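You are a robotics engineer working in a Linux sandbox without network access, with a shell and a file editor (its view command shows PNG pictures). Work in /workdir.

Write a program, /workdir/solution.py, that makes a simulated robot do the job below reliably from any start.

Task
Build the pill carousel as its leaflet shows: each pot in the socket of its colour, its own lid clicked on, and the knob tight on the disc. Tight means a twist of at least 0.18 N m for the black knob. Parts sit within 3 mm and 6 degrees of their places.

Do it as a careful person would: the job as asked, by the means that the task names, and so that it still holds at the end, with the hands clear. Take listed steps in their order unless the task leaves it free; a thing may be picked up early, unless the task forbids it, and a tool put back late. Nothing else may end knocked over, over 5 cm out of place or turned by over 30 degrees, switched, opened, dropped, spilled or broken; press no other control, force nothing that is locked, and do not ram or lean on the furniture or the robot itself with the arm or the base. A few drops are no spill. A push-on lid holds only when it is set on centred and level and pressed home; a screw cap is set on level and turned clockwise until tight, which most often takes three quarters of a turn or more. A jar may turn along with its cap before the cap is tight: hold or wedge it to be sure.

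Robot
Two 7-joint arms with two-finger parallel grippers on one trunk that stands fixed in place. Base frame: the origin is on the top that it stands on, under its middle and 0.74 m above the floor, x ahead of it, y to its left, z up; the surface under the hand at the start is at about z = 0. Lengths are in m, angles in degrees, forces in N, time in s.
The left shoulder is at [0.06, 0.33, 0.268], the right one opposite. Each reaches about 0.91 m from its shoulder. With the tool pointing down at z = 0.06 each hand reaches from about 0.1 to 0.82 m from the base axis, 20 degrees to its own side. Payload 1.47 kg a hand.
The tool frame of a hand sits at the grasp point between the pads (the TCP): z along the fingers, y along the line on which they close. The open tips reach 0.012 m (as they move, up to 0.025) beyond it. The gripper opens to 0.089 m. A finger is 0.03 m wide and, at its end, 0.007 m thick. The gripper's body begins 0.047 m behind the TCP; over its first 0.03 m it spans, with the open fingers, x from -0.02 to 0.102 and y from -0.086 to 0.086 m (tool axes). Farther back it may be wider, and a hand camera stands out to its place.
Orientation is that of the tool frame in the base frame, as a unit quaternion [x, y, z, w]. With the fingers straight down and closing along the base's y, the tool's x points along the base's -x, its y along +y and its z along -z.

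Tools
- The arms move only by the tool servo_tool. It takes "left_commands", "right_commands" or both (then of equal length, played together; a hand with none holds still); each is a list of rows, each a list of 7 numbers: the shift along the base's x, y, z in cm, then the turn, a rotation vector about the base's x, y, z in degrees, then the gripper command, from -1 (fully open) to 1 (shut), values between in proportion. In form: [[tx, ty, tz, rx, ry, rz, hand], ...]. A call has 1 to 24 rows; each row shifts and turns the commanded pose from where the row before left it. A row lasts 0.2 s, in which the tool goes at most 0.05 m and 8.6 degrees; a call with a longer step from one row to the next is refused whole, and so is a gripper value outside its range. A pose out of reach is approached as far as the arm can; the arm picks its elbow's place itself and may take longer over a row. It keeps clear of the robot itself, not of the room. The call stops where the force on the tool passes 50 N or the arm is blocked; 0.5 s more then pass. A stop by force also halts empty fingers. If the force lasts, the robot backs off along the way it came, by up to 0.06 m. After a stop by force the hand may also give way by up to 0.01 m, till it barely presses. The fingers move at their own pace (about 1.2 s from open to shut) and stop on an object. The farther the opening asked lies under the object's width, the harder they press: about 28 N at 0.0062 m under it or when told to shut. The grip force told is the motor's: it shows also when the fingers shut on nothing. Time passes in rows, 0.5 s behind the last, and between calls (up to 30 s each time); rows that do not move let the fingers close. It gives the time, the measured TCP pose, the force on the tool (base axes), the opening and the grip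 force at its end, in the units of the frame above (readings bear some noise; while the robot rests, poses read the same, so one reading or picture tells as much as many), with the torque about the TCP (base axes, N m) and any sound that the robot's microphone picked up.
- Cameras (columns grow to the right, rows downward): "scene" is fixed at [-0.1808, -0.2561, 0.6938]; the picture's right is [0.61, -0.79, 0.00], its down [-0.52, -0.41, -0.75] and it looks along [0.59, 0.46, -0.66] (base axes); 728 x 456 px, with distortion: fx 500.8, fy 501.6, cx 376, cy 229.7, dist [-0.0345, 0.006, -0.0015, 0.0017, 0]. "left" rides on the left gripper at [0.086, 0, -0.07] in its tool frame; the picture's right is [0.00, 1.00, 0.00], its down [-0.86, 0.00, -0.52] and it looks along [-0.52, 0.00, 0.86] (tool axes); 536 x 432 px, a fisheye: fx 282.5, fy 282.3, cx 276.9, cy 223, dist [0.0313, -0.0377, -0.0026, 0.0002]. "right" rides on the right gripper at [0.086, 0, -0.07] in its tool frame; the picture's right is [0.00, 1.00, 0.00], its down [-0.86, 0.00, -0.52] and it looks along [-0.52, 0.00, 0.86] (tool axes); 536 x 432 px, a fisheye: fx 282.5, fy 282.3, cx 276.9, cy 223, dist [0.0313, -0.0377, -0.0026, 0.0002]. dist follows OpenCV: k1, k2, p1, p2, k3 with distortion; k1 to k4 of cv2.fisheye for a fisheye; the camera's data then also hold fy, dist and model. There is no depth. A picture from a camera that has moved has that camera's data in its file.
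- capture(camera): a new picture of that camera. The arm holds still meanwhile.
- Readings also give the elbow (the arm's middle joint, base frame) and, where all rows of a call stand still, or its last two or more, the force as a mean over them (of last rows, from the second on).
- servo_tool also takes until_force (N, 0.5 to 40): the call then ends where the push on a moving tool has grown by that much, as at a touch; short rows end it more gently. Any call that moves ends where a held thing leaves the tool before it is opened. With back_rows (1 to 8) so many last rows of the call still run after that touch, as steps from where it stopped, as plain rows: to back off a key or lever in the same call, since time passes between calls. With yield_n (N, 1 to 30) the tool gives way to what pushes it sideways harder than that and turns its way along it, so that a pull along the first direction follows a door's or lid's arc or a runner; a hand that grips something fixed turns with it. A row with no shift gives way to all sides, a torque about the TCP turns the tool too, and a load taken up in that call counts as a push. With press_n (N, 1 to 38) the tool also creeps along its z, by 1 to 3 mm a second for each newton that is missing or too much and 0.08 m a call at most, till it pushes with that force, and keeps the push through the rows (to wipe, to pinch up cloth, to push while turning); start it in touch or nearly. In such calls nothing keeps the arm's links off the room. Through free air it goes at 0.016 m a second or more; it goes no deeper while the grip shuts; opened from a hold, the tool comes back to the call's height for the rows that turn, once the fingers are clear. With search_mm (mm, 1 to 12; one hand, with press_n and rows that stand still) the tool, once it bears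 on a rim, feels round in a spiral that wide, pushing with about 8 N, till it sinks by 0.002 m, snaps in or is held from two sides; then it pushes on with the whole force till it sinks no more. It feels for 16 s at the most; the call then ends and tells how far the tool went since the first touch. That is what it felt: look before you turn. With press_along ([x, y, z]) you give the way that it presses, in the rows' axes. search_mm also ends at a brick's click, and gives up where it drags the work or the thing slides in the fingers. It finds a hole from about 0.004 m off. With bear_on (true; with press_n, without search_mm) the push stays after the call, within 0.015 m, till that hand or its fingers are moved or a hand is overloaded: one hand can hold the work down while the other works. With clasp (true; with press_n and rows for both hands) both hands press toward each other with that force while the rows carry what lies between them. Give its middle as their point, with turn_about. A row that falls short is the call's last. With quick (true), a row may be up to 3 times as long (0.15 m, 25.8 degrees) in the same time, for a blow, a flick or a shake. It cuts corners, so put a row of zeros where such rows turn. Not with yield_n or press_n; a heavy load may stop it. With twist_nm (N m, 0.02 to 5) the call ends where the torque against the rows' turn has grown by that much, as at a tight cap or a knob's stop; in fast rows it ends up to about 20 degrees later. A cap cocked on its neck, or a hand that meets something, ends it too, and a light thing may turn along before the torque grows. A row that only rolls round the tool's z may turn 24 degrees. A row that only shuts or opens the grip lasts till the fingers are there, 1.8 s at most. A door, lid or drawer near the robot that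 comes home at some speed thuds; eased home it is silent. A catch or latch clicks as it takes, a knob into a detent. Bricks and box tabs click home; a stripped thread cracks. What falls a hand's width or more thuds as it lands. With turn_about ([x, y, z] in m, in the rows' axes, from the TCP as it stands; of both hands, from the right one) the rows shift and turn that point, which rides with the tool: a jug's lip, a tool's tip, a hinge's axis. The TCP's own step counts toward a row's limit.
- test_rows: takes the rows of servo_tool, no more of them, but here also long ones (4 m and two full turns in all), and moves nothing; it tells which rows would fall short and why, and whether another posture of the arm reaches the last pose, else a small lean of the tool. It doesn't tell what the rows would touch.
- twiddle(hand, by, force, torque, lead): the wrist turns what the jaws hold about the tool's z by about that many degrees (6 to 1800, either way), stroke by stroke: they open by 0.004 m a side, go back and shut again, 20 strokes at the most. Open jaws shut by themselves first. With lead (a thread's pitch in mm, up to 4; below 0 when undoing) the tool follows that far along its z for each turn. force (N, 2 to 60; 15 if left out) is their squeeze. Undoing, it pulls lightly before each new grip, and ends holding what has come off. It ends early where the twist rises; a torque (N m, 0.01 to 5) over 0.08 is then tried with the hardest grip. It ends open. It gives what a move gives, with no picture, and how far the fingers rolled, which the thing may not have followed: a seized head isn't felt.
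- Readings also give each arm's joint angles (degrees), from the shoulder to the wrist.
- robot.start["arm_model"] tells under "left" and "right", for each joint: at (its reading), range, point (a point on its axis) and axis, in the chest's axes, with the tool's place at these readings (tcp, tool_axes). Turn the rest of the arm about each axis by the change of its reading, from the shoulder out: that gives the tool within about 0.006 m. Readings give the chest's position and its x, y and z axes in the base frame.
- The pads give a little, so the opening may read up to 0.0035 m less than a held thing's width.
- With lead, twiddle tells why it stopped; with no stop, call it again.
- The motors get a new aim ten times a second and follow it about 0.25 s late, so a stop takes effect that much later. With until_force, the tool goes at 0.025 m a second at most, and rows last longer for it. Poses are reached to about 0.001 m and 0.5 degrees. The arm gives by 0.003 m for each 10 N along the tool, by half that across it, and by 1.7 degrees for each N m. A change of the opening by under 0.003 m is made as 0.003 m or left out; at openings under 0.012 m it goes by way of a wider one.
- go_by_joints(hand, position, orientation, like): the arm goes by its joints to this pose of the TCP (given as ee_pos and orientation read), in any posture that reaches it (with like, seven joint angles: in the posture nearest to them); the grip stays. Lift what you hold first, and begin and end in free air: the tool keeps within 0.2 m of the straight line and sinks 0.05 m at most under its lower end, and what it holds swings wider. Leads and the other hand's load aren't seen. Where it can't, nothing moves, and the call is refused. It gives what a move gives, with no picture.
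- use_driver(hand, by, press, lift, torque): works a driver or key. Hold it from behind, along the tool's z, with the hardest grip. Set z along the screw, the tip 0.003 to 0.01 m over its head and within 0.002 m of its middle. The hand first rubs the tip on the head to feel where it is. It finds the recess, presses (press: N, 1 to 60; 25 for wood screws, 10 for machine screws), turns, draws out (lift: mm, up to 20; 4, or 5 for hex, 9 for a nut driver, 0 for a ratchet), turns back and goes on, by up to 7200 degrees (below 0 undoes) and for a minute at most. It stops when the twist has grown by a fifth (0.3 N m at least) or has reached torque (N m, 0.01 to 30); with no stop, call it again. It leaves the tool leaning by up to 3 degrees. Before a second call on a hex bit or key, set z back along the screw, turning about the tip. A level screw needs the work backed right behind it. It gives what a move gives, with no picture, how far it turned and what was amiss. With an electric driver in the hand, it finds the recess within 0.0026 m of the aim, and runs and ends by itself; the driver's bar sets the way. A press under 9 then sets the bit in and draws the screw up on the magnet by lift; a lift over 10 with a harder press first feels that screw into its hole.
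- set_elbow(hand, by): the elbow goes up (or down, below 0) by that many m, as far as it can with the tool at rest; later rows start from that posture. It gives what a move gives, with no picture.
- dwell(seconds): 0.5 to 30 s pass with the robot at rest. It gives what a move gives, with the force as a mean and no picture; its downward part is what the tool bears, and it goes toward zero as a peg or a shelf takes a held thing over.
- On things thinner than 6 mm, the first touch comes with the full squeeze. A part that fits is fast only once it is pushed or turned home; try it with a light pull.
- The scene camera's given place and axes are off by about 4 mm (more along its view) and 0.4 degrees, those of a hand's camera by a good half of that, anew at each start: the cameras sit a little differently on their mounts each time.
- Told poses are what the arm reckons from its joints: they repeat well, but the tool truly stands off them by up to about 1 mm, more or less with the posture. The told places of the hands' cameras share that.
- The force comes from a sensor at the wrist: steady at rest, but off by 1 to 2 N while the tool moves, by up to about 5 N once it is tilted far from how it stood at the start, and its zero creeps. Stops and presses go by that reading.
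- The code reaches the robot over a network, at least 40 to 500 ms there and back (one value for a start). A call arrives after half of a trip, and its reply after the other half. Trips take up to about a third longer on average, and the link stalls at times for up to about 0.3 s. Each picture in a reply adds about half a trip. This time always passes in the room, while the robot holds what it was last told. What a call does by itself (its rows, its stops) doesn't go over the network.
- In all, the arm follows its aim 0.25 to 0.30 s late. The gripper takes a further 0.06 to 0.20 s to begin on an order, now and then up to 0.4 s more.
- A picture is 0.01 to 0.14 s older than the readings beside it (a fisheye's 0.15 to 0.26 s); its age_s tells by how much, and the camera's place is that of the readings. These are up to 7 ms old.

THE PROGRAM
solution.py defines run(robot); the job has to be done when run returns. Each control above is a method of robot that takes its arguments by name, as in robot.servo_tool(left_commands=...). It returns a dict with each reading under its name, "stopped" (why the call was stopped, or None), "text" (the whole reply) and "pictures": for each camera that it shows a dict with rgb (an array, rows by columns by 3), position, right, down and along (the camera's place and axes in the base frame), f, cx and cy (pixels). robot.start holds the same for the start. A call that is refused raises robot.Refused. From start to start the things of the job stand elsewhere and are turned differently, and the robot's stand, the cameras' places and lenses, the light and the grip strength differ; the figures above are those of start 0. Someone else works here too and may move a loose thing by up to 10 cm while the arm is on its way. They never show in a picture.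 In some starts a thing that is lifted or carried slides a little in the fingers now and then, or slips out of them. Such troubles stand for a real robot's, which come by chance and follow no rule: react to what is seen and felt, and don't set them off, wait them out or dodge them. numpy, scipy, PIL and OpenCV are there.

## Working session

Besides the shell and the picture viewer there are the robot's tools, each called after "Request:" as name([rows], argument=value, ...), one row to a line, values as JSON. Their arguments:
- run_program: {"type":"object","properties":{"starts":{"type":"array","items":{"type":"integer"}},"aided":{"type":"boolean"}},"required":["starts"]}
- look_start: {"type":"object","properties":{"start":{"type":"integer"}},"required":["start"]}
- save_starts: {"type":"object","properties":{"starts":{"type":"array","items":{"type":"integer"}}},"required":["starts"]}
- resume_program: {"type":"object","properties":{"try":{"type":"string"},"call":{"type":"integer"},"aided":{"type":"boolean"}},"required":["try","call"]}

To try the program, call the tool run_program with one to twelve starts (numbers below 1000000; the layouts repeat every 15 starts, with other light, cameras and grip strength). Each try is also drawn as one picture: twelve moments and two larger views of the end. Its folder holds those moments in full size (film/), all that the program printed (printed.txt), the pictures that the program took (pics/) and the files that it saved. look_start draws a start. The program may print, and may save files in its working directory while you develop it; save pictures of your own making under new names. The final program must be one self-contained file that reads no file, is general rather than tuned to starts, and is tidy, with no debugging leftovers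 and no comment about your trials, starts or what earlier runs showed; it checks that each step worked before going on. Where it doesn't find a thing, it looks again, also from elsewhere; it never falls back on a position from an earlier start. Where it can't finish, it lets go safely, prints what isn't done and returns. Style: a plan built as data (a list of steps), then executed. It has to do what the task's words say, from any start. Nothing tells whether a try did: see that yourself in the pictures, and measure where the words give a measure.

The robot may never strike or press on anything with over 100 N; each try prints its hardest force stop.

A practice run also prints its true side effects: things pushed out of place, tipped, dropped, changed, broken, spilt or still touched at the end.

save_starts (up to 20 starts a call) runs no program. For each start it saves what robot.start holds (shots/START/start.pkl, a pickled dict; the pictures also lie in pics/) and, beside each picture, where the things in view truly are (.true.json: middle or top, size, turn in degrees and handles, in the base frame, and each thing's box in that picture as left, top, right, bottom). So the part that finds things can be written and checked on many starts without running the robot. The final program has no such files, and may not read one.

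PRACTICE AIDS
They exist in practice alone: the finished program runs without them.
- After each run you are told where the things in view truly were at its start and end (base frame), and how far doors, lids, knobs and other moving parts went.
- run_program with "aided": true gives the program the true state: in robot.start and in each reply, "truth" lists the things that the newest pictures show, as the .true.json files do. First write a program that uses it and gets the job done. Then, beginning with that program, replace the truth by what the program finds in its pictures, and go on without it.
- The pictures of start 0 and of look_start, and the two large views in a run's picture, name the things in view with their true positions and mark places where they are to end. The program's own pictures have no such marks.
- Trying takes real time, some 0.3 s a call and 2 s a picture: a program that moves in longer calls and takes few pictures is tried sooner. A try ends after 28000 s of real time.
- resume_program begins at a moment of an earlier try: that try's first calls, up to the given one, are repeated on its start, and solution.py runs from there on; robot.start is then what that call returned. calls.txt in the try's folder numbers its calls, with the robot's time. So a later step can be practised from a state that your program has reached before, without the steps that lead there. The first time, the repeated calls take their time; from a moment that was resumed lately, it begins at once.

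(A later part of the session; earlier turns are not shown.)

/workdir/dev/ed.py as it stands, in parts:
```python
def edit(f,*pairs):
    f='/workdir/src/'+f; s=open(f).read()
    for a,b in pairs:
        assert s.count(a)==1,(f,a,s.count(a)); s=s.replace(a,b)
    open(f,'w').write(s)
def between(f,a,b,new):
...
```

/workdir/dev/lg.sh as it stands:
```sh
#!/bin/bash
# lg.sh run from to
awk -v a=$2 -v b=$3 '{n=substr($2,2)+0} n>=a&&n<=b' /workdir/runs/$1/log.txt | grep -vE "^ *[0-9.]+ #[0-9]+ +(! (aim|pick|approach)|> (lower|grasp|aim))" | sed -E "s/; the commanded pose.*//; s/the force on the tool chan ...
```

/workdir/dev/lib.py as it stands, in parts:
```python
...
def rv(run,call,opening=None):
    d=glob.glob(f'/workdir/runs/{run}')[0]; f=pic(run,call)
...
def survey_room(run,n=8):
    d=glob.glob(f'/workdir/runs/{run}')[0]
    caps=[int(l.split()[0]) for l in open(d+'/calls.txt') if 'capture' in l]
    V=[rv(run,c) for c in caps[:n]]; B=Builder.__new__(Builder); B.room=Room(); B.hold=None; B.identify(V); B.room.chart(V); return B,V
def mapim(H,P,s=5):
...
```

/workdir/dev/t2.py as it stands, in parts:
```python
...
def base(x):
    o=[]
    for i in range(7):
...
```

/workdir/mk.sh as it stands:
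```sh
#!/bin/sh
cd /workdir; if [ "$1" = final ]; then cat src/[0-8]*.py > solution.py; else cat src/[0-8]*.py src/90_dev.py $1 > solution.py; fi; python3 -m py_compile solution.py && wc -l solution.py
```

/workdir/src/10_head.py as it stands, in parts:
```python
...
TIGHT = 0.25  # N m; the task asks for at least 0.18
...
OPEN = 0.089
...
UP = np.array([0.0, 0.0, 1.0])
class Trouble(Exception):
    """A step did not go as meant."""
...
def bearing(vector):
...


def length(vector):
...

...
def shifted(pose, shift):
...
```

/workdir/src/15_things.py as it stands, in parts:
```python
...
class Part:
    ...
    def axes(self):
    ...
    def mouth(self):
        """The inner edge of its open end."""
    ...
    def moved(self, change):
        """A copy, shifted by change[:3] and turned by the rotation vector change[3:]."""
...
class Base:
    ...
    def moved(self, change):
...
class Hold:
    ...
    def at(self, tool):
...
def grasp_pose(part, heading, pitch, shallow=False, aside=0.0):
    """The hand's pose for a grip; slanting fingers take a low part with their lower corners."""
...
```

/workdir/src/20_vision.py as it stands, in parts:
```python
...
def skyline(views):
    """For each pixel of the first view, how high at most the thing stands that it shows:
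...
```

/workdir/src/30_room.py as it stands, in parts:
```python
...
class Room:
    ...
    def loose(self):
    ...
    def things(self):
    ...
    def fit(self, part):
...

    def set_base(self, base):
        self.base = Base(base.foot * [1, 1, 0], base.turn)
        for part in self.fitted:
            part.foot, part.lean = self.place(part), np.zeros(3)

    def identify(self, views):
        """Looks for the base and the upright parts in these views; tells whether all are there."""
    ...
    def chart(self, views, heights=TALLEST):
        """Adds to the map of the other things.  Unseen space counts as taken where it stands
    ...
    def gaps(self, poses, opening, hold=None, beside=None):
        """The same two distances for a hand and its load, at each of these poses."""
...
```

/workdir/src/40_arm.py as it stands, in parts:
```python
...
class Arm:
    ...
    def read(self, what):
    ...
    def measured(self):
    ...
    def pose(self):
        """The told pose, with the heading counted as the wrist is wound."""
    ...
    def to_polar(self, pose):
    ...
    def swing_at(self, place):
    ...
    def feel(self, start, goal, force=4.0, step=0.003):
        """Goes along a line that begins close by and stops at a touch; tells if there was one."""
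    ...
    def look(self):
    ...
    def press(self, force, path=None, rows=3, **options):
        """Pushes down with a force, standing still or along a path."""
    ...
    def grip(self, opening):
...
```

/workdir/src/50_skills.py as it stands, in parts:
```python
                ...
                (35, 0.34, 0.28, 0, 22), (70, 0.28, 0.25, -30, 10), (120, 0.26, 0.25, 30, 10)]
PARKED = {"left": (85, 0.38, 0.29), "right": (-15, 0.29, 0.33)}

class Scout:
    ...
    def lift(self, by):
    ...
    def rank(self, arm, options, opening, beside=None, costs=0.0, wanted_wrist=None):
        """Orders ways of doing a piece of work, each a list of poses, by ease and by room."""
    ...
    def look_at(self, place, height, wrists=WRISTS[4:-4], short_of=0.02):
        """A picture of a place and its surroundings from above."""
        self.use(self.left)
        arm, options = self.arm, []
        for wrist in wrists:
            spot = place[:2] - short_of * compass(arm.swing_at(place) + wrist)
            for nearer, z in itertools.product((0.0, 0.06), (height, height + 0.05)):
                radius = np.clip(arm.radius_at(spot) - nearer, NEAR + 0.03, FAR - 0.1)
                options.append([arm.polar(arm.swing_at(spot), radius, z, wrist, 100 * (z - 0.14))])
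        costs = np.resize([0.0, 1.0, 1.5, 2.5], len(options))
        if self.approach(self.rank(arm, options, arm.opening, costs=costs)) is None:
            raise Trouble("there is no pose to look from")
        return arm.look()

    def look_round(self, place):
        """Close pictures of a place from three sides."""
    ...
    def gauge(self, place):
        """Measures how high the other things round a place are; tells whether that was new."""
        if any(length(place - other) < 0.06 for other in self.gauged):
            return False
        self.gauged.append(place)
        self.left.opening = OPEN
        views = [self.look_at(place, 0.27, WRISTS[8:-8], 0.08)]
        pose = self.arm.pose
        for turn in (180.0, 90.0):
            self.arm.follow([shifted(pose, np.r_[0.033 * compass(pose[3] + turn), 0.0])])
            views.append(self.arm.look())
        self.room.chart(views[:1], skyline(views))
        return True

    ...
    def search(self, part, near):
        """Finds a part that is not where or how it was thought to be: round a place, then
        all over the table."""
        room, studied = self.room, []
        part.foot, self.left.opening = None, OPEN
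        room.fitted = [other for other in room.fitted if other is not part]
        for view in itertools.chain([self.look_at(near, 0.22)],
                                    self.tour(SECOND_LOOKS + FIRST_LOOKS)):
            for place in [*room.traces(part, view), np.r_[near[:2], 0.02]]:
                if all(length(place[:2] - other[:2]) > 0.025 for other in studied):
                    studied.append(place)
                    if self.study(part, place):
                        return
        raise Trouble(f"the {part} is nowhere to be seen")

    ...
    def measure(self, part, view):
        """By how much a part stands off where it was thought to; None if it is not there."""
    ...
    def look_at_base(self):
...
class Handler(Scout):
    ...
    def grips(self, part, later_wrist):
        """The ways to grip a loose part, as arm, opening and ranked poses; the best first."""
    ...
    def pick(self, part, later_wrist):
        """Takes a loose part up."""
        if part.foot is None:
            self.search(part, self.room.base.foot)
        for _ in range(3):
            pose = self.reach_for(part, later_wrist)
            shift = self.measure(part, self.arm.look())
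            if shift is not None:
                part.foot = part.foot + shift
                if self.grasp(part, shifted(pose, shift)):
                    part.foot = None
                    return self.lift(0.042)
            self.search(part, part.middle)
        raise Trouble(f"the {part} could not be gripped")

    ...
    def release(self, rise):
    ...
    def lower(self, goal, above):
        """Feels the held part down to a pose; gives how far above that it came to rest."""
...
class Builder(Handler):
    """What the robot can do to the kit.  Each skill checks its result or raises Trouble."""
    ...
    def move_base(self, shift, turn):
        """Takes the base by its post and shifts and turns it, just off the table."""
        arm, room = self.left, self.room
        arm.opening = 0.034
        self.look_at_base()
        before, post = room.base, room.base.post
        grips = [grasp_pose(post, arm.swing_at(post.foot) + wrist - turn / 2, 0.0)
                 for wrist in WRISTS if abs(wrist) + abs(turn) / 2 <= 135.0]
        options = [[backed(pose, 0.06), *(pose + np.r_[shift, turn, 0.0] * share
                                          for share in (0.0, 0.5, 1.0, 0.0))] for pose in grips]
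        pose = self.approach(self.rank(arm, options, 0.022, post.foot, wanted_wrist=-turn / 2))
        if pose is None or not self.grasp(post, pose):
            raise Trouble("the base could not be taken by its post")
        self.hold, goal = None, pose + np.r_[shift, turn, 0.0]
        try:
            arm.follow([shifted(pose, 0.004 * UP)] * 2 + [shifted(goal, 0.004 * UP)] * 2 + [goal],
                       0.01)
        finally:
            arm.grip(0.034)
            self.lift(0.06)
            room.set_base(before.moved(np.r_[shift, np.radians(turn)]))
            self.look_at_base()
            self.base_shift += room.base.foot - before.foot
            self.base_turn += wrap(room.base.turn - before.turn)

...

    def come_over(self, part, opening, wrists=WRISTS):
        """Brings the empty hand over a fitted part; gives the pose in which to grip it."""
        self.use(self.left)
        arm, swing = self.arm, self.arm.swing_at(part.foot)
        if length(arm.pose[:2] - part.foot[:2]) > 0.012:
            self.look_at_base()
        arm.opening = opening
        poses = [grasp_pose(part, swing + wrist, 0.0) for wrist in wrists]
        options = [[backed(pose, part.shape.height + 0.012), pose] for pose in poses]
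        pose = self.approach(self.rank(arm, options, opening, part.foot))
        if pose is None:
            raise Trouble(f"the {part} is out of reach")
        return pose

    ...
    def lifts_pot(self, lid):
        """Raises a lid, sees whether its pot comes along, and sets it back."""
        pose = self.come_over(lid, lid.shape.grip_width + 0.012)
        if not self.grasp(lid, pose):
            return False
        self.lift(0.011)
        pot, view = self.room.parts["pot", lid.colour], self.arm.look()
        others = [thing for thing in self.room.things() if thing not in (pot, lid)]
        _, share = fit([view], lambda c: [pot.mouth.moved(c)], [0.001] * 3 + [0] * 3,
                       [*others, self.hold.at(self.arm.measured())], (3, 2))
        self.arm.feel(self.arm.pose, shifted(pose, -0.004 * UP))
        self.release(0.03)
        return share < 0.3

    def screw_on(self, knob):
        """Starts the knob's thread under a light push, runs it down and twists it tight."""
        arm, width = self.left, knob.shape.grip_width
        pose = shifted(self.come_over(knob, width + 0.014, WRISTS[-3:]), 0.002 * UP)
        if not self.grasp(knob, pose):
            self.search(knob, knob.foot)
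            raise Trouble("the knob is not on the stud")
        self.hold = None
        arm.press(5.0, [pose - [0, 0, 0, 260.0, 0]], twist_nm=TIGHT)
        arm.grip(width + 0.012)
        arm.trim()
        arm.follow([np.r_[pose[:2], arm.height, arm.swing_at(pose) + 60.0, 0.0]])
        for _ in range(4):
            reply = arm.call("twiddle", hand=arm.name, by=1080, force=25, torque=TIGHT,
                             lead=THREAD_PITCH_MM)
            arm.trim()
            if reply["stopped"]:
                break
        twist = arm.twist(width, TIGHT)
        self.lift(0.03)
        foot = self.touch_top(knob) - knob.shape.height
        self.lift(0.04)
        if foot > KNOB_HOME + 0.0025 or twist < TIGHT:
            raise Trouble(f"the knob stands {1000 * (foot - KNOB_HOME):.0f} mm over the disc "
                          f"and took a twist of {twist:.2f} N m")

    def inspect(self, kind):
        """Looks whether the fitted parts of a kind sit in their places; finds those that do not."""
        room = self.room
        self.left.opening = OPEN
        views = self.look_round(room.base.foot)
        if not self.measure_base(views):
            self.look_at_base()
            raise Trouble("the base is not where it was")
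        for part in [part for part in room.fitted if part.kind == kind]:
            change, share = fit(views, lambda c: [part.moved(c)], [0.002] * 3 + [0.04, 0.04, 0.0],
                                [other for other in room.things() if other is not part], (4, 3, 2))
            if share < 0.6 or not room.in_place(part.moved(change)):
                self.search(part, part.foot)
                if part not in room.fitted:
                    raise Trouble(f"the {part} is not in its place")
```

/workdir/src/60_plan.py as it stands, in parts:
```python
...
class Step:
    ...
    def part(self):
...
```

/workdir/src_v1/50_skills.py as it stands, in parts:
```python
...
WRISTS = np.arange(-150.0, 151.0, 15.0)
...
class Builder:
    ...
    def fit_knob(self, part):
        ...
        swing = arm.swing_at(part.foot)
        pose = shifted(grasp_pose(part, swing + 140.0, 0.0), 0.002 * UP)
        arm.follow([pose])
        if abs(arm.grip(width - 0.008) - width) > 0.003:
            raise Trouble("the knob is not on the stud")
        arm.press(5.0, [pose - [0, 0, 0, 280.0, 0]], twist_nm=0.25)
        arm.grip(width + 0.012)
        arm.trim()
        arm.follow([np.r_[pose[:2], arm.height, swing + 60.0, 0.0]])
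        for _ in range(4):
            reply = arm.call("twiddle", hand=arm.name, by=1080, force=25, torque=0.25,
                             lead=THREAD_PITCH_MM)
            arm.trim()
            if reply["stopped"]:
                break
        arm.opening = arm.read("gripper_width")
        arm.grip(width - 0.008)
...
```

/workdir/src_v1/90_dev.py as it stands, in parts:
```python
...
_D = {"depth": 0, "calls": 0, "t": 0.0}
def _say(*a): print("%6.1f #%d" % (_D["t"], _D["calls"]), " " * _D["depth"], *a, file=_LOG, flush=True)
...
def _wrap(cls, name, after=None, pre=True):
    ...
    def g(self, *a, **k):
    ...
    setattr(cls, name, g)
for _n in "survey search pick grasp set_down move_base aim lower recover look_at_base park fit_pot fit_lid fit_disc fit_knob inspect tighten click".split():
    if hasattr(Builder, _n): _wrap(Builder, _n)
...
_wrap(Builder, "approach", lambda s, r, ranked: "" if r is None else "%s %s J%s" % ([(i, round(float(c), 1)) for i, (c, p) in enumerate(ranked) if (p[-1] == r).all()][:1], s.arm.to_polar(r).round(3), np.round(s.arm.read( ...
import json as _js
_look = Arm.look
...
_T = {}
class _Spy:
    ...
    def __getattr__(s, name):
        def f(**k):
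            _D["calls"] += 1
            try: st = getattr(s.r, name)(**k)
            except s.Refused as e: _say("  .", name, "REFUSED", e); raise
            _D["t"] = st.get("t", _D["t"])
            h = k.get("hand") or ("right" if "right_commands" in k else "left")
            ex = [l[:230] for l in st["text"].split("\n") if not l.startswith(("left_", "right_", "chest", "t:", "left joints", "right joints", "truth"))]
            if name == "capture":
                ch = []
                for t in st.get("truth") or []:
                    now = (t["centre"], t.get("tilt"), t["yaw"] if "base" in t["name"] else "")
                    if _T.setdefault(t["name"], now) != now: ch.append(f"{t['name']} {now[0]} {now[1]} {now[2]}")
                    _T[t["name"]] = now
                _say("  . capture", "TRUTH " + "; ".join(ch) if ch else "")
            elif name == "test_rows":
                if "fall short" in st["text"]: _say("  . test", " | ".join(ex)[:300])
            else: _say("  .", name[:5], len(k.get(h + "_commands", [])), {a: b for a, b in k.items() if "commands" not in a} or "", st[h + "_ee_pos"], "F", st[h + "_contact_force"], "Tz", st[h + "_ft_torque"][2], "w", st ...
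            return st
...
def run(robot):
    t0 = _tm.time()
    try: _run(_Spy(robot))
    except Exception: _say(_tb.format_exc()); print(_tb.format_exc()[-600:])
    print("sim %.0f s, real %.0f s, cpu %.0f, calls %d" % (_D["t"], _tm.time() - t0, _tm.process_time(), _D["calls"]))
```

```bash
cd /workdir/dev && python3 - <<'E'
from ed import *
edit('30_room.py',('''    def set_base(self, base):''','''    def remove(self, part):
        part.foot = None
        self.fitted = [other for other in self.fitted if other is not part]

    def set_base(self, base):'''))
edit('50_skills.py',
('''        part.foot, self.left.opening = None, OPEN
        room.fitted = [other for other in room.fitted if other is not part]
''','''        room.remove(part)
'''),
('''                    part.foot = None
                    return self.lift(0.042)''','''                    self.room.remove(part)
                    return self.lift(0.042)'''),
('''        self.left.opening = OPEN
        views = [self.look_at(place, 0.27''','''        views = [self.look_at(place, 0.27'''),
('''        self.left.opening = OPEN
        views = self.look_round''','''        views = self.look_round'''),
('''            raise Trouble("there is no pose to look from")
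''','''            raise Trouble("there is no pose to look from")
        if not self.hold and arm.opening < OPEN:
            arm.grip(OPEN)
'''),
('''        arm.opening = 0.034
        self.look_at_base()
''','''        self.look_at_base()
        arm.opening = 0.034
'''),
('(85, 0.38, 0.29)','(85, 0.38, 0.33)'),
('''        self.lift(0.011)
        pot, view = self.room.parts["pot", lid.colour], self.arm.look()
        others = [thing for thing in self.room.things() if thing not in (pot, lid)]
        _, share = fit([view], lambda c: [pot.mouth.moved(c)], [0.001] * 3 + [0] * 3,
                       [*others, self.hold.at(self.arm.measured())], (3, 2))
        self.arm.feel(self.arm.pose, shifted(pose, -0.004 * UP))
        self.release(0.03)
        return share < 0.3
''','''        self.room.remove(lid)
        self.lift(0.032)
        shift = self.measure(self.room.parts["pot", lid.colour], self.arm.look())
        if self.lower(pose, 0.02) > 0.004:
            self.arm.press(8.0, search_mm=3)
        self.room.fit(lid)
        self.release(0.035)
        return shift is None or length(shift) > 0.003
'''),
('''        pose = shifted(self.come_over(knob, width + 0.014, WRISTS[-3:]), 0.002 * UP)
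''','''        pose = shifted(self.come_over(knob, width + 0.014, 135.0), 0.002 * UP)
        swing = arm.swing_at(pose)
'''),
('arm.press(5.0, [pose - [0, 0, 0, 260.0, 0]], twist_nm=TIGHT)','arm.press(5.0, [np.r_[pose[:3], swing - abs(pose[3] - swing), 0.0]], twist_nm=TIGHT)'),
('arm.swing_at(pose) + 60.0','swing + 60.0'),
('def come_over(self, part, opening, wrists=WRISTS):','def come_over(self, part, opening, wanted_wrist=None):'),
('poses = [grasp_pose(part, swing + wrist, 0.0) for wrist in wrists]','poses = [grasp_pose(part, swing + wrist, 0.0) for wrist in WRISTS]'),
('self.rank(arm, options, opening, part.foot))','self.rank(arm, options, opening, part.foot, 0.0, wanted_wrist))'),
)
between('90_dev.py','for _n in "survey','import json as _js','''for _n in "survey gauge search pick grasp set_down move_base aim lower recover look_at_base park seat fit_lid screw_on inspect lifts_pot let_go".split():
    _wrap(Builder, _n)
def _true(p):
    return _T.get({"pot": f"{p.colour} pill pot", "lid": f"{p.colour} pot lid", "disc": "grey locking disc"}.get(p.kind))
_wrap(Builder, "measure", None, False)
_wrap(Builder, "touch_top", None, False)
_wrap(Arm, "twist", None, False)
_wrap(Builder, "study", lambda s, r, p, *a: (f"middle {p.middle} tilt {p.tilt:.0f} az {bearing(p.axes[:, 2]):.0f}" if r else "") + f" TRUE {_true(p)}", False)
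_wrap(Builder, "measure_base", lambda s, r, *a: f"{s.room.base.foot[:2]} {s.room.base.turn:.2f}", False)
_wrap(Builder, "measure_hold", lambda s, r, *a: f"{s.hold.part.kind} {s.hold.foot * 1e3} pitch {s.hold.pitch:.1f}", False)
_wrap(Builder, "approach", lambda s, r, ranked: "" if r is None else "%s %s J%s" % ([(i, round(float(c), 1)) for i, (c, p) in enumerate(ranked) if (p[-1] == r).all()][:1], s.arm.to_polar(r).round(3), np.round(s.arm.read("joint angles")).astype(int)), False)
def attempt(words, skill, *a):
    try: skill(*a)
    except Exception as e:
        print(f"#{_D['calls']} Could not {words}: {str(e)[:70]}")
        if not isinstance(e, Trouble): _say(_tb.format_exc()); raise SystemExit(_tb.format_exc()[-500:])
        return False
    return True
_like = likelihood
def likelihood(v, p, k):
    r = _like(v, p, k); _say("  likely %.2f tilt %.0f" % (r, p.tilt)); return r
_FAULT = {"p": 0.0, "left": 99, "calls": 1500, "late": 0.3}
_RNG = np.random.default_rng()
''')
edit('90_dev.py',
('''            _D["calls"] += 1
            try: st = getattr(s.r, name)(**k)
''','''            _D["calls"] += 1
            if _D["calls"] > _FAULT["calls"]: raise SystemExit("call limit")
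            rows = k.get("left_commands", [])
            try:
                if name == "servo_tool" and len(k) == 1 and len(rows) > 5 and _D.get("force", 0) > 8 and _D["w"] > 0.02 and length(np.sum(rows, 0)[:2]) > 8 and _FAULT["left"] > 0 and _RNG.random() < _FAULT["p"]:
                    _FAULT["left"] -= 1
                    n = int(_RNG.uniform(_FAULT["late"], 1.0) * (len(rows) - 3))
                    s.r.servo_tool(left_commands=rows[:n] + [r[:6] + [r[6] - 0.5] for r in rows[n:n + 3]])
                    st = s.r.servo_tool(left_commands=[[0] * 6 + [rows[0][6]]]); _D["calls"] += 1
                    st["stopped"] = "FAKE the held thing left the tool"
                else: st = getattr(s.r, name)(**k)
                _D["force"], _D["w"] = st.get("left_finger_force", _D.get("force", 0)), st.get("left_gripper_width", _D.get("w", 0))
'''),
('''    except Exception: _say''','''    except SystemExit as e: print(e)
    except Exception: _say'''))
E
cd .. && ./mk.sh && cd dev && cat > t14.py <<'E'
from lib import *
class FR:
    start=dict(left_ee_pos=[.3,.2,.2],left_orientation=[0,1,0,0],right_ee_pos=[.34,-.4,.33],right_orientation=[0,1,0,0],left_gripper_width=.089,right_gripper_width=.089,**{'left_joint angles':[0]*7,'right_joint angles':[0]*7})
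for run in ('014_start4','014_start7','014_start0','014_start5'):
    d='/workdir/runs/'+run
    caps=[int(l.split()[0]) for l in open(d+'/calls.txt') if 'capture' in l]
    B=Builder(FR); V=[rv(run,c) for c in caps[:8]]; print(run,B.room.identify(V)); B.room.chart(V)
    for i in range(8,len(caps),3):
        V=[rv(run,c) for c in caps[i:i+3]]
        B.room.chart(V[:1],skyline(V))
    for p in B.room.loose():
        swing=B.left.swing_at(p.foot)
        above = np.array([np.r_[p.middle + 0.02 * UP, swing + wrist, 0.0] for wrist in WRISTS])
        fr=np.mean(B.room.gaps(above, OPEN)[1] < 0.015)
        t=time.time(); g=B.grips(p,0.0); arm,op,r=g[0]
        if r[0][0]>2 or fr>0.5: print('  ',p,'%.2f'%fr,arm.name,round(op,3),round(r[0][0],1),arm.to_polar(r[0][1][-1]).round(2),[round(float(x.min())*1e3) for x in B.room.gaps(r[0][1],op,beside=p.middle)],'%.1fs'%(time.time()-t))
E
sed -i 's/B.identify(V)/B.room.identify(V)/' lib.py; python3 t14.py
```

```text
1832 solution.py
014_start4 True
   red pot 0.00 left 0.057 4.0 [ 20.43   0.15   0.03   0.   -15.  ] [20, 173] 0.1s
   orange pot 0.81 left 0.057 0.7 [17.02  0.56  0.04 90.    0.  ] [81, 22] 0.1s
   green pot 0.81 left 0.057 0.5 [30.11  0.49  0.04 60.    0.  ] [21, 23] 0.1s
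   teal pot 0.81 left 0.057 0.7 [-0.04  0.42  0.04 30.    0.  ] [46, 18] 0.1s
   blue pot 0.00 left 0.057 4.1 [-28.15   0.17   0.03 -14.44 -15.  ] [25, 175] 0.1s
   purple pot 0.81 left 0.057 0.6 [ 49.86   0.34   0.04 -15.     0.  ] [14, 19] 0.1s
   red lid 0.90 left 0.064 0.7 [-78.92   0.37   0.03  60.     0.  ] [22, 19] 0.2s
   orange lid 0.00 left 0.064 5.8 [-38.3    0.1    0.03  -0.   -30.  ] [11, 125] 0.1s
   yellow lid 0.86 left 0.064 0.9 [-54.41   0.5    0.03 105.     0.  ] [40, 25] 0.1s
   blue lid 0.00 left 0.064 4.0 [-66.09   0.15   0.03  -0.   -15.  ] [24, 79] 0.1s
   purple lid 1.00 left 0.052 20.3 [-38.52   0.58   0.02  15.36  45.  ] [56, 3] 2.3s
014_start7 True
   orange pot 0.00 left 0.057 3.0 [20.46  0.2   0.04  0.    0.  ] [29, 192] 0.1s
   yellow pot 0.00 left 0.057 4.0 [-47.69   0.17   0.03  -0.   -15.  ] [47, 126] 0.1s
   teal pot 0.00 left 0.057 4.5 [-14.05   0.12   0.03   0.   -23.  ] [19, 171] 0.1s
   blue pot 0.67 left 0.057 0.6 [21.21  0.53  0.04 75.    0.  ] [50, 30] 0.1s
   orange lid 1.00 left 0.064 5.4 [-79.61   0.35   0.03  89.82 -15.  ] [13, 20] 0.1s
   blue lid 1.00 left 0.064 8.8 [-59.03   0.46   0.03 -61.61  60.  ] [18, 15] 1.2s
   purple lid 0.86 left 0.064 1.0 [-76.82   0.27   0.03 120.     0.  ] [19, 27] 0.1s
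014_start0 True
   red pot 0.00 left 0.057 4.5 [  2.58   0.13   0.03   0.   -23.  ] [17, 180] 0.1s
   green pot 0.00 left 0.057 4.0 [ 36.11   0.17   0.03   0.   -15.  ] [24, 139] 0.1s
   purple pot 0.90 left 0.057 1.0 [  21.05    0.55    0.04 -120.      0.  ] [23, 24] 0.1s
   red lid 0.00 left 0.064 4.0 [-25.84   0.18   0.03  -0.   -15.  ] [32, 154] 0.1s
   orange lid 1.00 left 0.064 7.7 [-82.75   0.24   0.03 -63.03  60.  ] [28, 19] 1.2s
   yellow lid 0.81 left 0.064 0.9 [-51.97   0.51   0.03 105.     0.  ] [100, 23] 0.1s
   green lid 1.00 left 0.052 16.0 [-36.87   0.57   0.02  30.92  60.  ] [25, 9] 2.3s
   black knob 0.90 left 0.054 1.4 [ 11.63   0.45   0.03 150.     0.  ] [16, 26] 0.1s
014_start5 True
   red pot 1.00 left 0.057 5.0 [  36.      0.47    0.03 -119.32  -15.  ] [18, 42] 0.1s
   green pot 1.00 left 0.057 5.6 [ 29.09   0.53   0.03 149.65 -15.  ] [25, 19] 0.1s
   red lid 0.00 left 0.064 5.5 [  5.27   0.12   0.03  43.86 -30.  ] [15, 164] 0.1s
   orange lid 0.81 left 0.064 2.0 [-60.06   0.43   0.03 -75.     0.  ] [10, 19] 0.1s
   yellow lid 0.76 left 0.064 1.1 [-53.28   0.47   0.03  90.     0.  ] [13, 22] 0.1s
   green lid 0.00 left 0.064 4.0 [-40.94   0.15   0.03   0.   -15.  ] [26, 142] 0.1s
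   teal lid 1.00 left 0.064 15.4 [-37.71   0.54   0.03  30.79  60.  ] [18, 5] 2.3s
   blue lid 0.95 left 0.064 1.4 [-78.82   0.28   0.03 120.     0.  ] [19, 19] 0.1s
   purple lid 0.67 left 0.064 0.5 [-38.5    0.46   0.03 -60.     0.  ] [28, 21] 0.1s
   grey disc 0.86 left 0.046 1.2 [  46.78    0.37    0.03 -135.      0.  ] [49, 26] 0.1s
   black knob 0.00 left 0.054 4.2 [ 28.34   0.16   0.03  14.38 -15.  ] [15, 146] 0.1s
```

Request:
run_program(starts=[4,7,2,0], aided=true)

```text
start 4: the program ran to its end; ended at 163 s after 96 calls; force stops 0; side effects: none; picture: runs/015_start4/film.png
truly, at the start (base frame, m): carousel base middle [0.36, 0.195, 0.041], turned -108.0 degrees; red pill pot middle [0.195, 0.38, 0.018], turned 149.0 degrees; orange pill pot middle [0.595, 0.492, 0.018], turned 125.0 degrees; yellow pill pot middle [0.21, 0.537, 0.018], turned 70.0 degrees; green pill pot middle [0.484, 0.575, 0.018], turned -10.0 degrees; teal pill pot middle [0.475, 0.329, 0.018], turned -105.0 degrees; blue pill pot middle [0.206, 0.253, 0.018], turned 75.0 degrees; purple pill pot middle [0.278, 0.585, 0.018], turned 39.0 degrees; grey locking disc middle [0.372, 0.538, 0.009], turned 81.0 degrees; red pot lid middle [0.133, -0.031, 0.006], turned 172.0 degrees; orange pot lid middle [0.137, 0.268, 0.006], turned 94.0 degrees; yellow pot lid middle [0.353, -0.078, 0.006], turned -126.0 degrees; green pot lid middle [0.224, 0.459, 0.006], turned -90.0 degrees; teal pot lid middle [0.332, 0.025, 0.006], turned 148.0 degrees; blue pot lid middle [0.121, 0.192, 0.006], turned 106.0 degrees; purple pot lid middle [0.528, -0.037, 0.006], turned 122.0 degrees
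truly, at the end (base frame, m): carousel base middle [0.36, 0.195, 0.041], turned -108.0 degrees; red pill pot middle [0.195, 0.38, 0.018], turned 149.0 degrees; orange pill pot middle [0.383, 0.133, 0.03], turned 61.0 degrees; yellow pill pot middle [0.325, 0.138, 0.03], turned -20.0 degrees; green pill pot middle [0.492, 0.516, 0.018], turned -9.0 degrees; teal pill pot middle [0.475, 0.329, 0.018], turned -105.0 degrees; blue pill pot middle [0.206, 0.253, 0.018], turned 75.0 degrees; purple pill pot middle [0.278, 0.585, 0.018], turned 39.0 degrees; grey locking disc middle [0.372, 0.538, 0.009], turned 81.0 degrees; red pot lid middle [0.133, -0.031, 0.006], turned 172.0 degrees; orange pot lid middle [0.137, 0.268, 0.006], turned 94.0 degrees; yellow pot lid middle [0.353, -0.078, 0.006], turned -126.0 degrees; green pot lid middle [0.224, 0.459, 0.006], turned -90.0 degrees; teal pot lid middle [0.332, 0.025, 0.006], turned 148.0 degrees; blue pot lid middle [0.121, 0.192, 0.006], turned 106.0 degrees; purple pot lid middle [0.528, -0.037, 0.006], turned 122.0 degrees
#96 Could not put the green pot in its socket: The map-like callable must be of the form f(func, iterable), returning
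~~~~~~~~~~~~~~~~~~~~~~~~~~~~~~~~^
        self.population[self.feasible]))
        ^^^^^^^^^^^^^^^^^^^^^^^^^^^^^^^
    raise RuntimeError(
    ...<2 lines>...
    ) from e
RuntimeError: The map-like callable must be of the form f(func, iterable), returning a sequence of numbers the same length as 'iterable'

sim 162 s, real 123 s, cpu 9, calls 96

start 7: the program ran to its end; ended at 183 s after 95 calls; force stops 0; side effects: none; picture: runs/015_start7/film.png
truly, at the start (base frame, m): carousel base middle [0.393, 0.248, 0.041], turned -99.0 degrees; red pill pot middle [0.251, 0.493, 0.018], turned -67.0 degrees; orange pill pot middle [0.245, 0.399, 0.018], turned 172.0 degrees; yellow pill pot middle [0.172, 0.207, 0.018], turned 159.0 degrees; green pill pot middle [0.452, 0.405, 0.018], turned 37.0 degrees; teal pill pot middle [0.168, 0.302, 0.018], turned -10.0 degrees; blue pill pot middle [0.558, 0.52, 0.018], turned 28.0 degrees; purple pill pot middle [0.323, 0.434, 0.018], turned 133.0 degrees; grey locking disc middle [0.417, 0.539, 0.009], turned 60.0 degrees; red pot lid middle [0.297, 0.053, 0.006], turned -118.0 degrees; orange pot lid middle [0.12, -0.014, 0.006], turned -123.0 degrees; yellow pot lid middle [0.355, -0.021, 0.006], turned 71.0 degrees; green pot lid middle [0.22, 0.07, 0.006], turned -95.0 degrees; teal pot lid middle [0.393, 0.041, 0.006], turned -48.0 degrees; blue pot lid middle [0.289, -0.075, 0.006], turned -108.0 degrees; purple pot lid middle [0.122, 0.068, 0.006], turned -45.0 degrees
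truly, at the end (base frame, m): carousel base middle [0.393, 0.248, 0.041], turned -99.0 degrees; red pill pot middle [0.459, 0.238, 0.03], turned -120.0 degrees; orange pill pot middle [0.245, 0.399, 0.018], turned 172.0 degrees; yellow pill pot middle [0.172, 0.207, 0.018], turned 159.0 degrees; green pill pot middle [0.33, 0.229, 0.03], turned 6.0 degrees; teal pill pot middle [0.168, 0.302, 0.018], turned -10.0 degrees; blue pill pot middle [0.64, 0.528, 0.018], turned 28.0 degrees; purple pill pot middle [0.323, 0.434, 0.018], turned 133.0 degrees; grey locking disc middle [0.417, 0.539, 0.009], turned 60.0 degrees; red pot lid middle [0.297, 0.053, 0.006], turned -118.0 degrees; orange pot lid middle [0.12, -0.014, 0.006], turned -123.0 degrees; yellow pot lid middle [0.355, -0.021, 0.006], turned 71.0 degrees; green pot lid middle [0.22, 0.07, 0.006], turned -95.0 degrees; teal pot lid middle [0.393, 0.041, 0.006], turned -48.0 degrees; blue pot lid middle [0.289, -0.075, 0.006], turned -108.0 degrees; purple pot lid middle [0.122, 0.068, 0.006], turned -45.0 degrees
#95 Could not put the blue pot in its socket: The map-like callable must be of the form f(func, iterable), returning
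~~~~~~~~~~~~~~~~~~~~~~~~~~~~~~~~^
        self.population[self.feasible]))
        ^^^^^^^^^^^^^^^^^^^^^^^^^^^^^^^
    raise RuntimeError(
    ...<2 lines>...
    ) from e
RuntimeError: The map-like callable must be of the form f(func, iterable), returning a sequence of numbers the same length as 'iterable'

sim 182 s, real 133 s, cpu 8, calls 95

start 2: the program ran to its end; ended at 328 s after 205 calls; force stops 0; side effects: none; picture: runs/015_start2/film.png
truly, at the start (base frame, m): carousel base middle [0.232, 0.333, 0.041], turned -75.0 degrees; red pill pot middle [0.106, 0.495, 0.018], turned 8.0 degrees; orange pill pot middle [0.173, 0.509, 0.018], turned 103.0 degrees; yellow pill pot middle [0.297, 0.515, 0.018], turned -159.0 degrees; green pill pot middle [0.02, 0.416, 0.018], turned 125.0 degrees; teal pill pot middle [0.0, 0.57, 0.018], turned 74.0 degrees; blue pill pot middle [0.035, 0.206, 0.018], turned -164.0 degrees; purple pill pot middle [0.272, 0.583, 0.018], turned 50.0 degrees; grey locking disc middle [0.137, 0.607, 0.009], turned -176.0 degrees; red pot lid middle [0.406, 0.028, 0.006], turned 28.0 degrees; orange pot lid middle [0.15, 0.074, 0.006], turned 176.0 degrees; yellow pot lid middle [0.315, 0.054, 0.006], turned 172.0 degrees; green pot lid middle [0.162, 0.16, 0.006], turned -120.0 degrees; teal pot lid middle [0.426, 0.144, 0.006], turned -46.0 degrees; blue pot lid middle [0.352, 0.152, 0.006], turned -56.0 degrees; purple pot lid middle [0.146, -0.045, 0.006], turned 35.0 degrees
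truly, at the end (base frame, m): carousel base middle [0.232, 0.333, 0.041], turned -75.0 degrees; red pill pot middle [0.296, 0.349, 0.03], turned -61.0 degrees; orange pill pot middle [0.286, 0.294, 0.03], turned 52.0 degrees; yellow pill pot middle [0.297, 0.515, 0.018], turned -159.0 degrees; green pill pot middle [0.02, 0.416, 0.018], turned 125.0 degrees; teal pill pot middle [0.0, 0.57, 0.018], turned 74.0 degrees; blue pill pot middle [0.035, 0.206, 0.018], turned -164.0 degrees; purple pill pot middle [0.259, 0.393, 0.03], turned 33.0 degrees; grey locking disc middle [0.137, 0.607, 0.009], turned -176.0 degrees; orange pot lid middle [0.15, 0.074, 0.006], turned 176.0 degrees; yellow pot lid middle [0.315, 0.054, 0.006], turned 172.0 degrees; green pot lid middle [0.162, 0.16, 0.006], turned -120.0 degrees; teal pot lid middle [0.426, 0.144, 0.006], turned -46.0 degrees; blue pot lid middle [0.352, 0.152, 0.006], turned -56.0 degrees; purple pot lid middle [0.146, -0.045, 0.006], turned 35.0 degrees; black knob middle [-0.027, 0.639, 0.011], turned 90.0 degrees
ld not be taken by its post
#115 Could not put the teal pot in its socket: the base could not be taken by its post
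#119 Could not put the teal pot in its socket: the base could not be taken by its post
#123 Could not put the blue pot in its socket: the base could not be taken by its post
#128 Could not put the blue pot in its socket: the base could not be taken by its post
#132 Could not put the green pot in its socket: the base could not be taken by its post
#136 Could not put the green pot in its socket: the base could not be taken by its post
#140 Could not put the yellow pot in its socket: the base could not be taken by its post
#145 Could not put the yellow pot in its socket: the base could not be taken by its post
#149 Could not put the teal pot in its socket: the base could not be taken by its post
#153 Could not put the teal pot in its socket: the base could not be taken by its post
#157 Could not put the blue pot in its socket: the base could not be taken by its post
#161 Could not put the blue pot in its socket: the base could not be taken by its post
#165 Could not put the green pot in its socket: the base could not be taken by its post
#170 Could not put the green pot in its socket: the base could not be taken by its post
#174 Could not put the yellow pot in its socket: the base could not be taken by its post
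#178 Could not put the yellow pot in its socket: the base could not be taken by its post
#182 Could not put the teal pot in its socket: the base could not be taken by its post
#186 Could not put the teal pot in its socket: the base could not be taken by its post
#190 Could not put the blue pot in its socket: the base could not be taken by its post
#195 Could not put the blue pot in its socket: the base could not be taken by its post
#199 Could not put the green pot in its socket: the base could not be taken by its post
#203 Could not put the green pot in its socket: the base could not be taken by its post
Not done: put the yellow pot in its socket; put the green pot in its socket; put the teal pot in its socket; put the blue pot in its socket; see that the pots are in place; click the red lid on; click the orange lid on; click the yellow lid on; click the green lid on; click the teal lid on; click the blue lid on; click the purple lid on; see that the lids are in place; turn the base as it stood; put the disc on the post; see that the disc is in place; set the knob on the stud; screw the knob tight
sim 328 s, real 229 s, cpu 12, calls 205

start 0: the program ran to its end; ended at 281 s after 138 calls; force stops 0; side effects: none; picture: runs/015_start0/film.png
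truly, at the start (base frame, m): carousel base middle [0.406, 0.255, 0.041], turned 82.0 degrees; red pill pot middle [0.188, 0.334, 0.018], turned -114.0 degrees; orange pill pot middle [0.422, 0.445, 0.018], turned 86.0 degrees; yellow pill pot middle [0.271, 0.365, 0.018], turned -147.0 degrees; green pill pot middle [0.198, 0.423, 0.018], turned -140.0 degrees; teal pill pot middle [0.335, 0.493, 0.018], turned 120.0 degrees; blue pill pot middle [0.49, 0.5, 0.018], turned -59.0 degrees; purple pill pot middle [0.571, 0.524, 0.018], turned 34.0 degrees; grey locking disc middle [0.16, 0.563, 0.009], turned 144.0 degrees; red pot lid middle [0.226, 0.249, 0.006], turned 178.0 degrees; orange pot lid middle [0.083, 0.081, 0.006], turned 9.0 degrees; yellow pot lid middle [0.375, -0.072, 0.006], turned 97.0 degrees; green pot lid middle [0.533, -0.015, 0.006], turned -33.0 degrees; teal pot lid middle [0.272, 0.075, 0.006], turned 152.0 degrees; blue pot lid middle [0.194, 0.003, 0.006], turned -93.0 degrees; purple pot lid middle [0.4, 0.1, 0.006], turned -20.0 degrees
truly, at the end (base frame, m): carousel base middle [0.406, 0.255, 0.041], turned 82.0 degrees; red pill pot middle [0.188, 0.334, 0.018], turned -114.0 degrees; orange pill pot middle [0.373, 0.312, 0.03], turned 65.0 degrees; yellow pill pot middle [0.429, 0.316, 0.03], turned -160.0 degrees; green pill pot middle [0.142, 0.421, 0.018], turned -142.0 degrees; teal pill pot middle [0.461, 0.218, 0.03], turned 72.0 degrees; blue pill pot middle [0.412, 0.189, 0.03], turned -102.0 degrees; purple pill pot middle [0.358, 0.209, 0.03], turned 51.0 degrees; grey locking disc middle [0.16, 0.563, 0.009], turned 144.0 degrees; red pot lid middle [0.226, 0.249, 0.006], turned 178.0 degrees; orange pot lid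 middle [0.083, 0.081, 0.006], turned 9.0 degrees; yellow pot lid middle [0.375, -0.072, 0.006], turned 97.0 degrees; green pot lid middle [0.533, -0.015, 0.006], turned -33.0 degrees; teal pot lid middle [0.272, 0.075, 0.006], turned 152.0 degrees; blue pot lid middle [0.194, 0.003, 0.006], turned -93.0 degrees; purple pot lid middle [0.4, 0.1, 0.006], turned -20.0 degrees
#138 Could not put the green pot in its socket: The map-like callable must be of the form f(func, iterable), returning
~~~~~~~~~~~~~~~~~~~~~~~~~~~~~~~~^
        self.population[self.feasible]))
        ^^^^^^^^^^^^^^^^^^^^^^^^^^^^^^^
    raise RuntimeError(
    ...<2 lines>...
    ) from e
RuntimeError: The map-like callable must be of the form f(func, iterable), returning a sequence of numbers the same length as 'iterable'

sim 280 s, real 196 s, cpu 9, calls 138
```

```bash
cd /workdir && grep -B3 -m1 "^ValueError\|^TypeError" runs/015_start4/log.txt; dev/lg.sh 015_start2 108 115 250
```

```text
    return self.f(x, *self.args)
           ~~~~~~^^^^^^^^^^^^^^^
TypeError: posture.<locals>.misfit() takes 1 positional argument but 18 were given
 202.1 #108 . servo 1 [0.2886,0.3069,0.1502] F [-0.1,0.1,0.5] Tz 0.0 w 0.0888 0.0 ez 0.501 
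 202.1 #108 > seat yellow pot@[0.2992 0.5138 0. ]
 202.1 #108 > move_base [ 0.0385 -0.0214 0. ],0.0000
 202.1 #108 > look_at_base 
 204.8 #110 . servo 6 [0.2892,0.3095,0.1494] F [-0.2,0.5,0.2] Tz 0.01 w 0.0888 0.1 ez 0.5028 
 204.8 #110 < approach [ 0.2891 0.3094 0.15 54.8739 1. ] [(0,0.3)] [-5.126 0.23 0.15 60. 1. ] J[ 0 -48 6 168 4 59 57]
 204.8 #111 . capture 
 204.8 #111 fit [ 0.05 0.01 0.1 -1.13] 0.94
 204.8 #111 < measure_base True [0.2325 0.3329] 14.87
 204.8 #111 < approach None 
 204.8 #111 ! move_base Trouble('the base could not be taken by its post')
 204.8 #111 ! seat Trouble('the base could not be taken by its post')
 204.8 #111 > recover 
 206.7 #112 . servo 1 [0.2892,0.3095,0.1494] F [-0.3,0.4,0.4] Tz 0.0 w 0.0888 0.1 ez 0.5028 
 206.7 #112 > seat teal pot@[0.0008 0.5692 0. ]
 206.7 #112 > move_base [ 0.0385 -0.0214 0. ],0.0000
 206.7 #112 > look_at_base 
 209.3 #114 . servo 6 [0.2902,0.3188,0.1498] F [-0.2,0.0,0.3] Tz 0.0 w 0.0888 0.2 ez 0.501 
 209.3 #114 < approach [ 0.2897 0.3191 0.15 27.275 1. ] [(0,0.2)] [-2.725 0.23 0.15 30. 1. ] J[ 5 -49 -2 169 -2 58 32]
 209.3 #115 . capture 
 209.3 #115 fit [ 0.19 -0.15 -0.04 1.08] 0.89
 209.3 #115 < measure_base True [0.2327 0.3327] 14.93
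 209.3 #115 < approach None 
 209.3 #115 ! move_base Trouble('the base could not be taken by its post')
 209.3 #115 ! seat Trouble('the base could not be taken by its post')
 209.3 #115 > recover 
```

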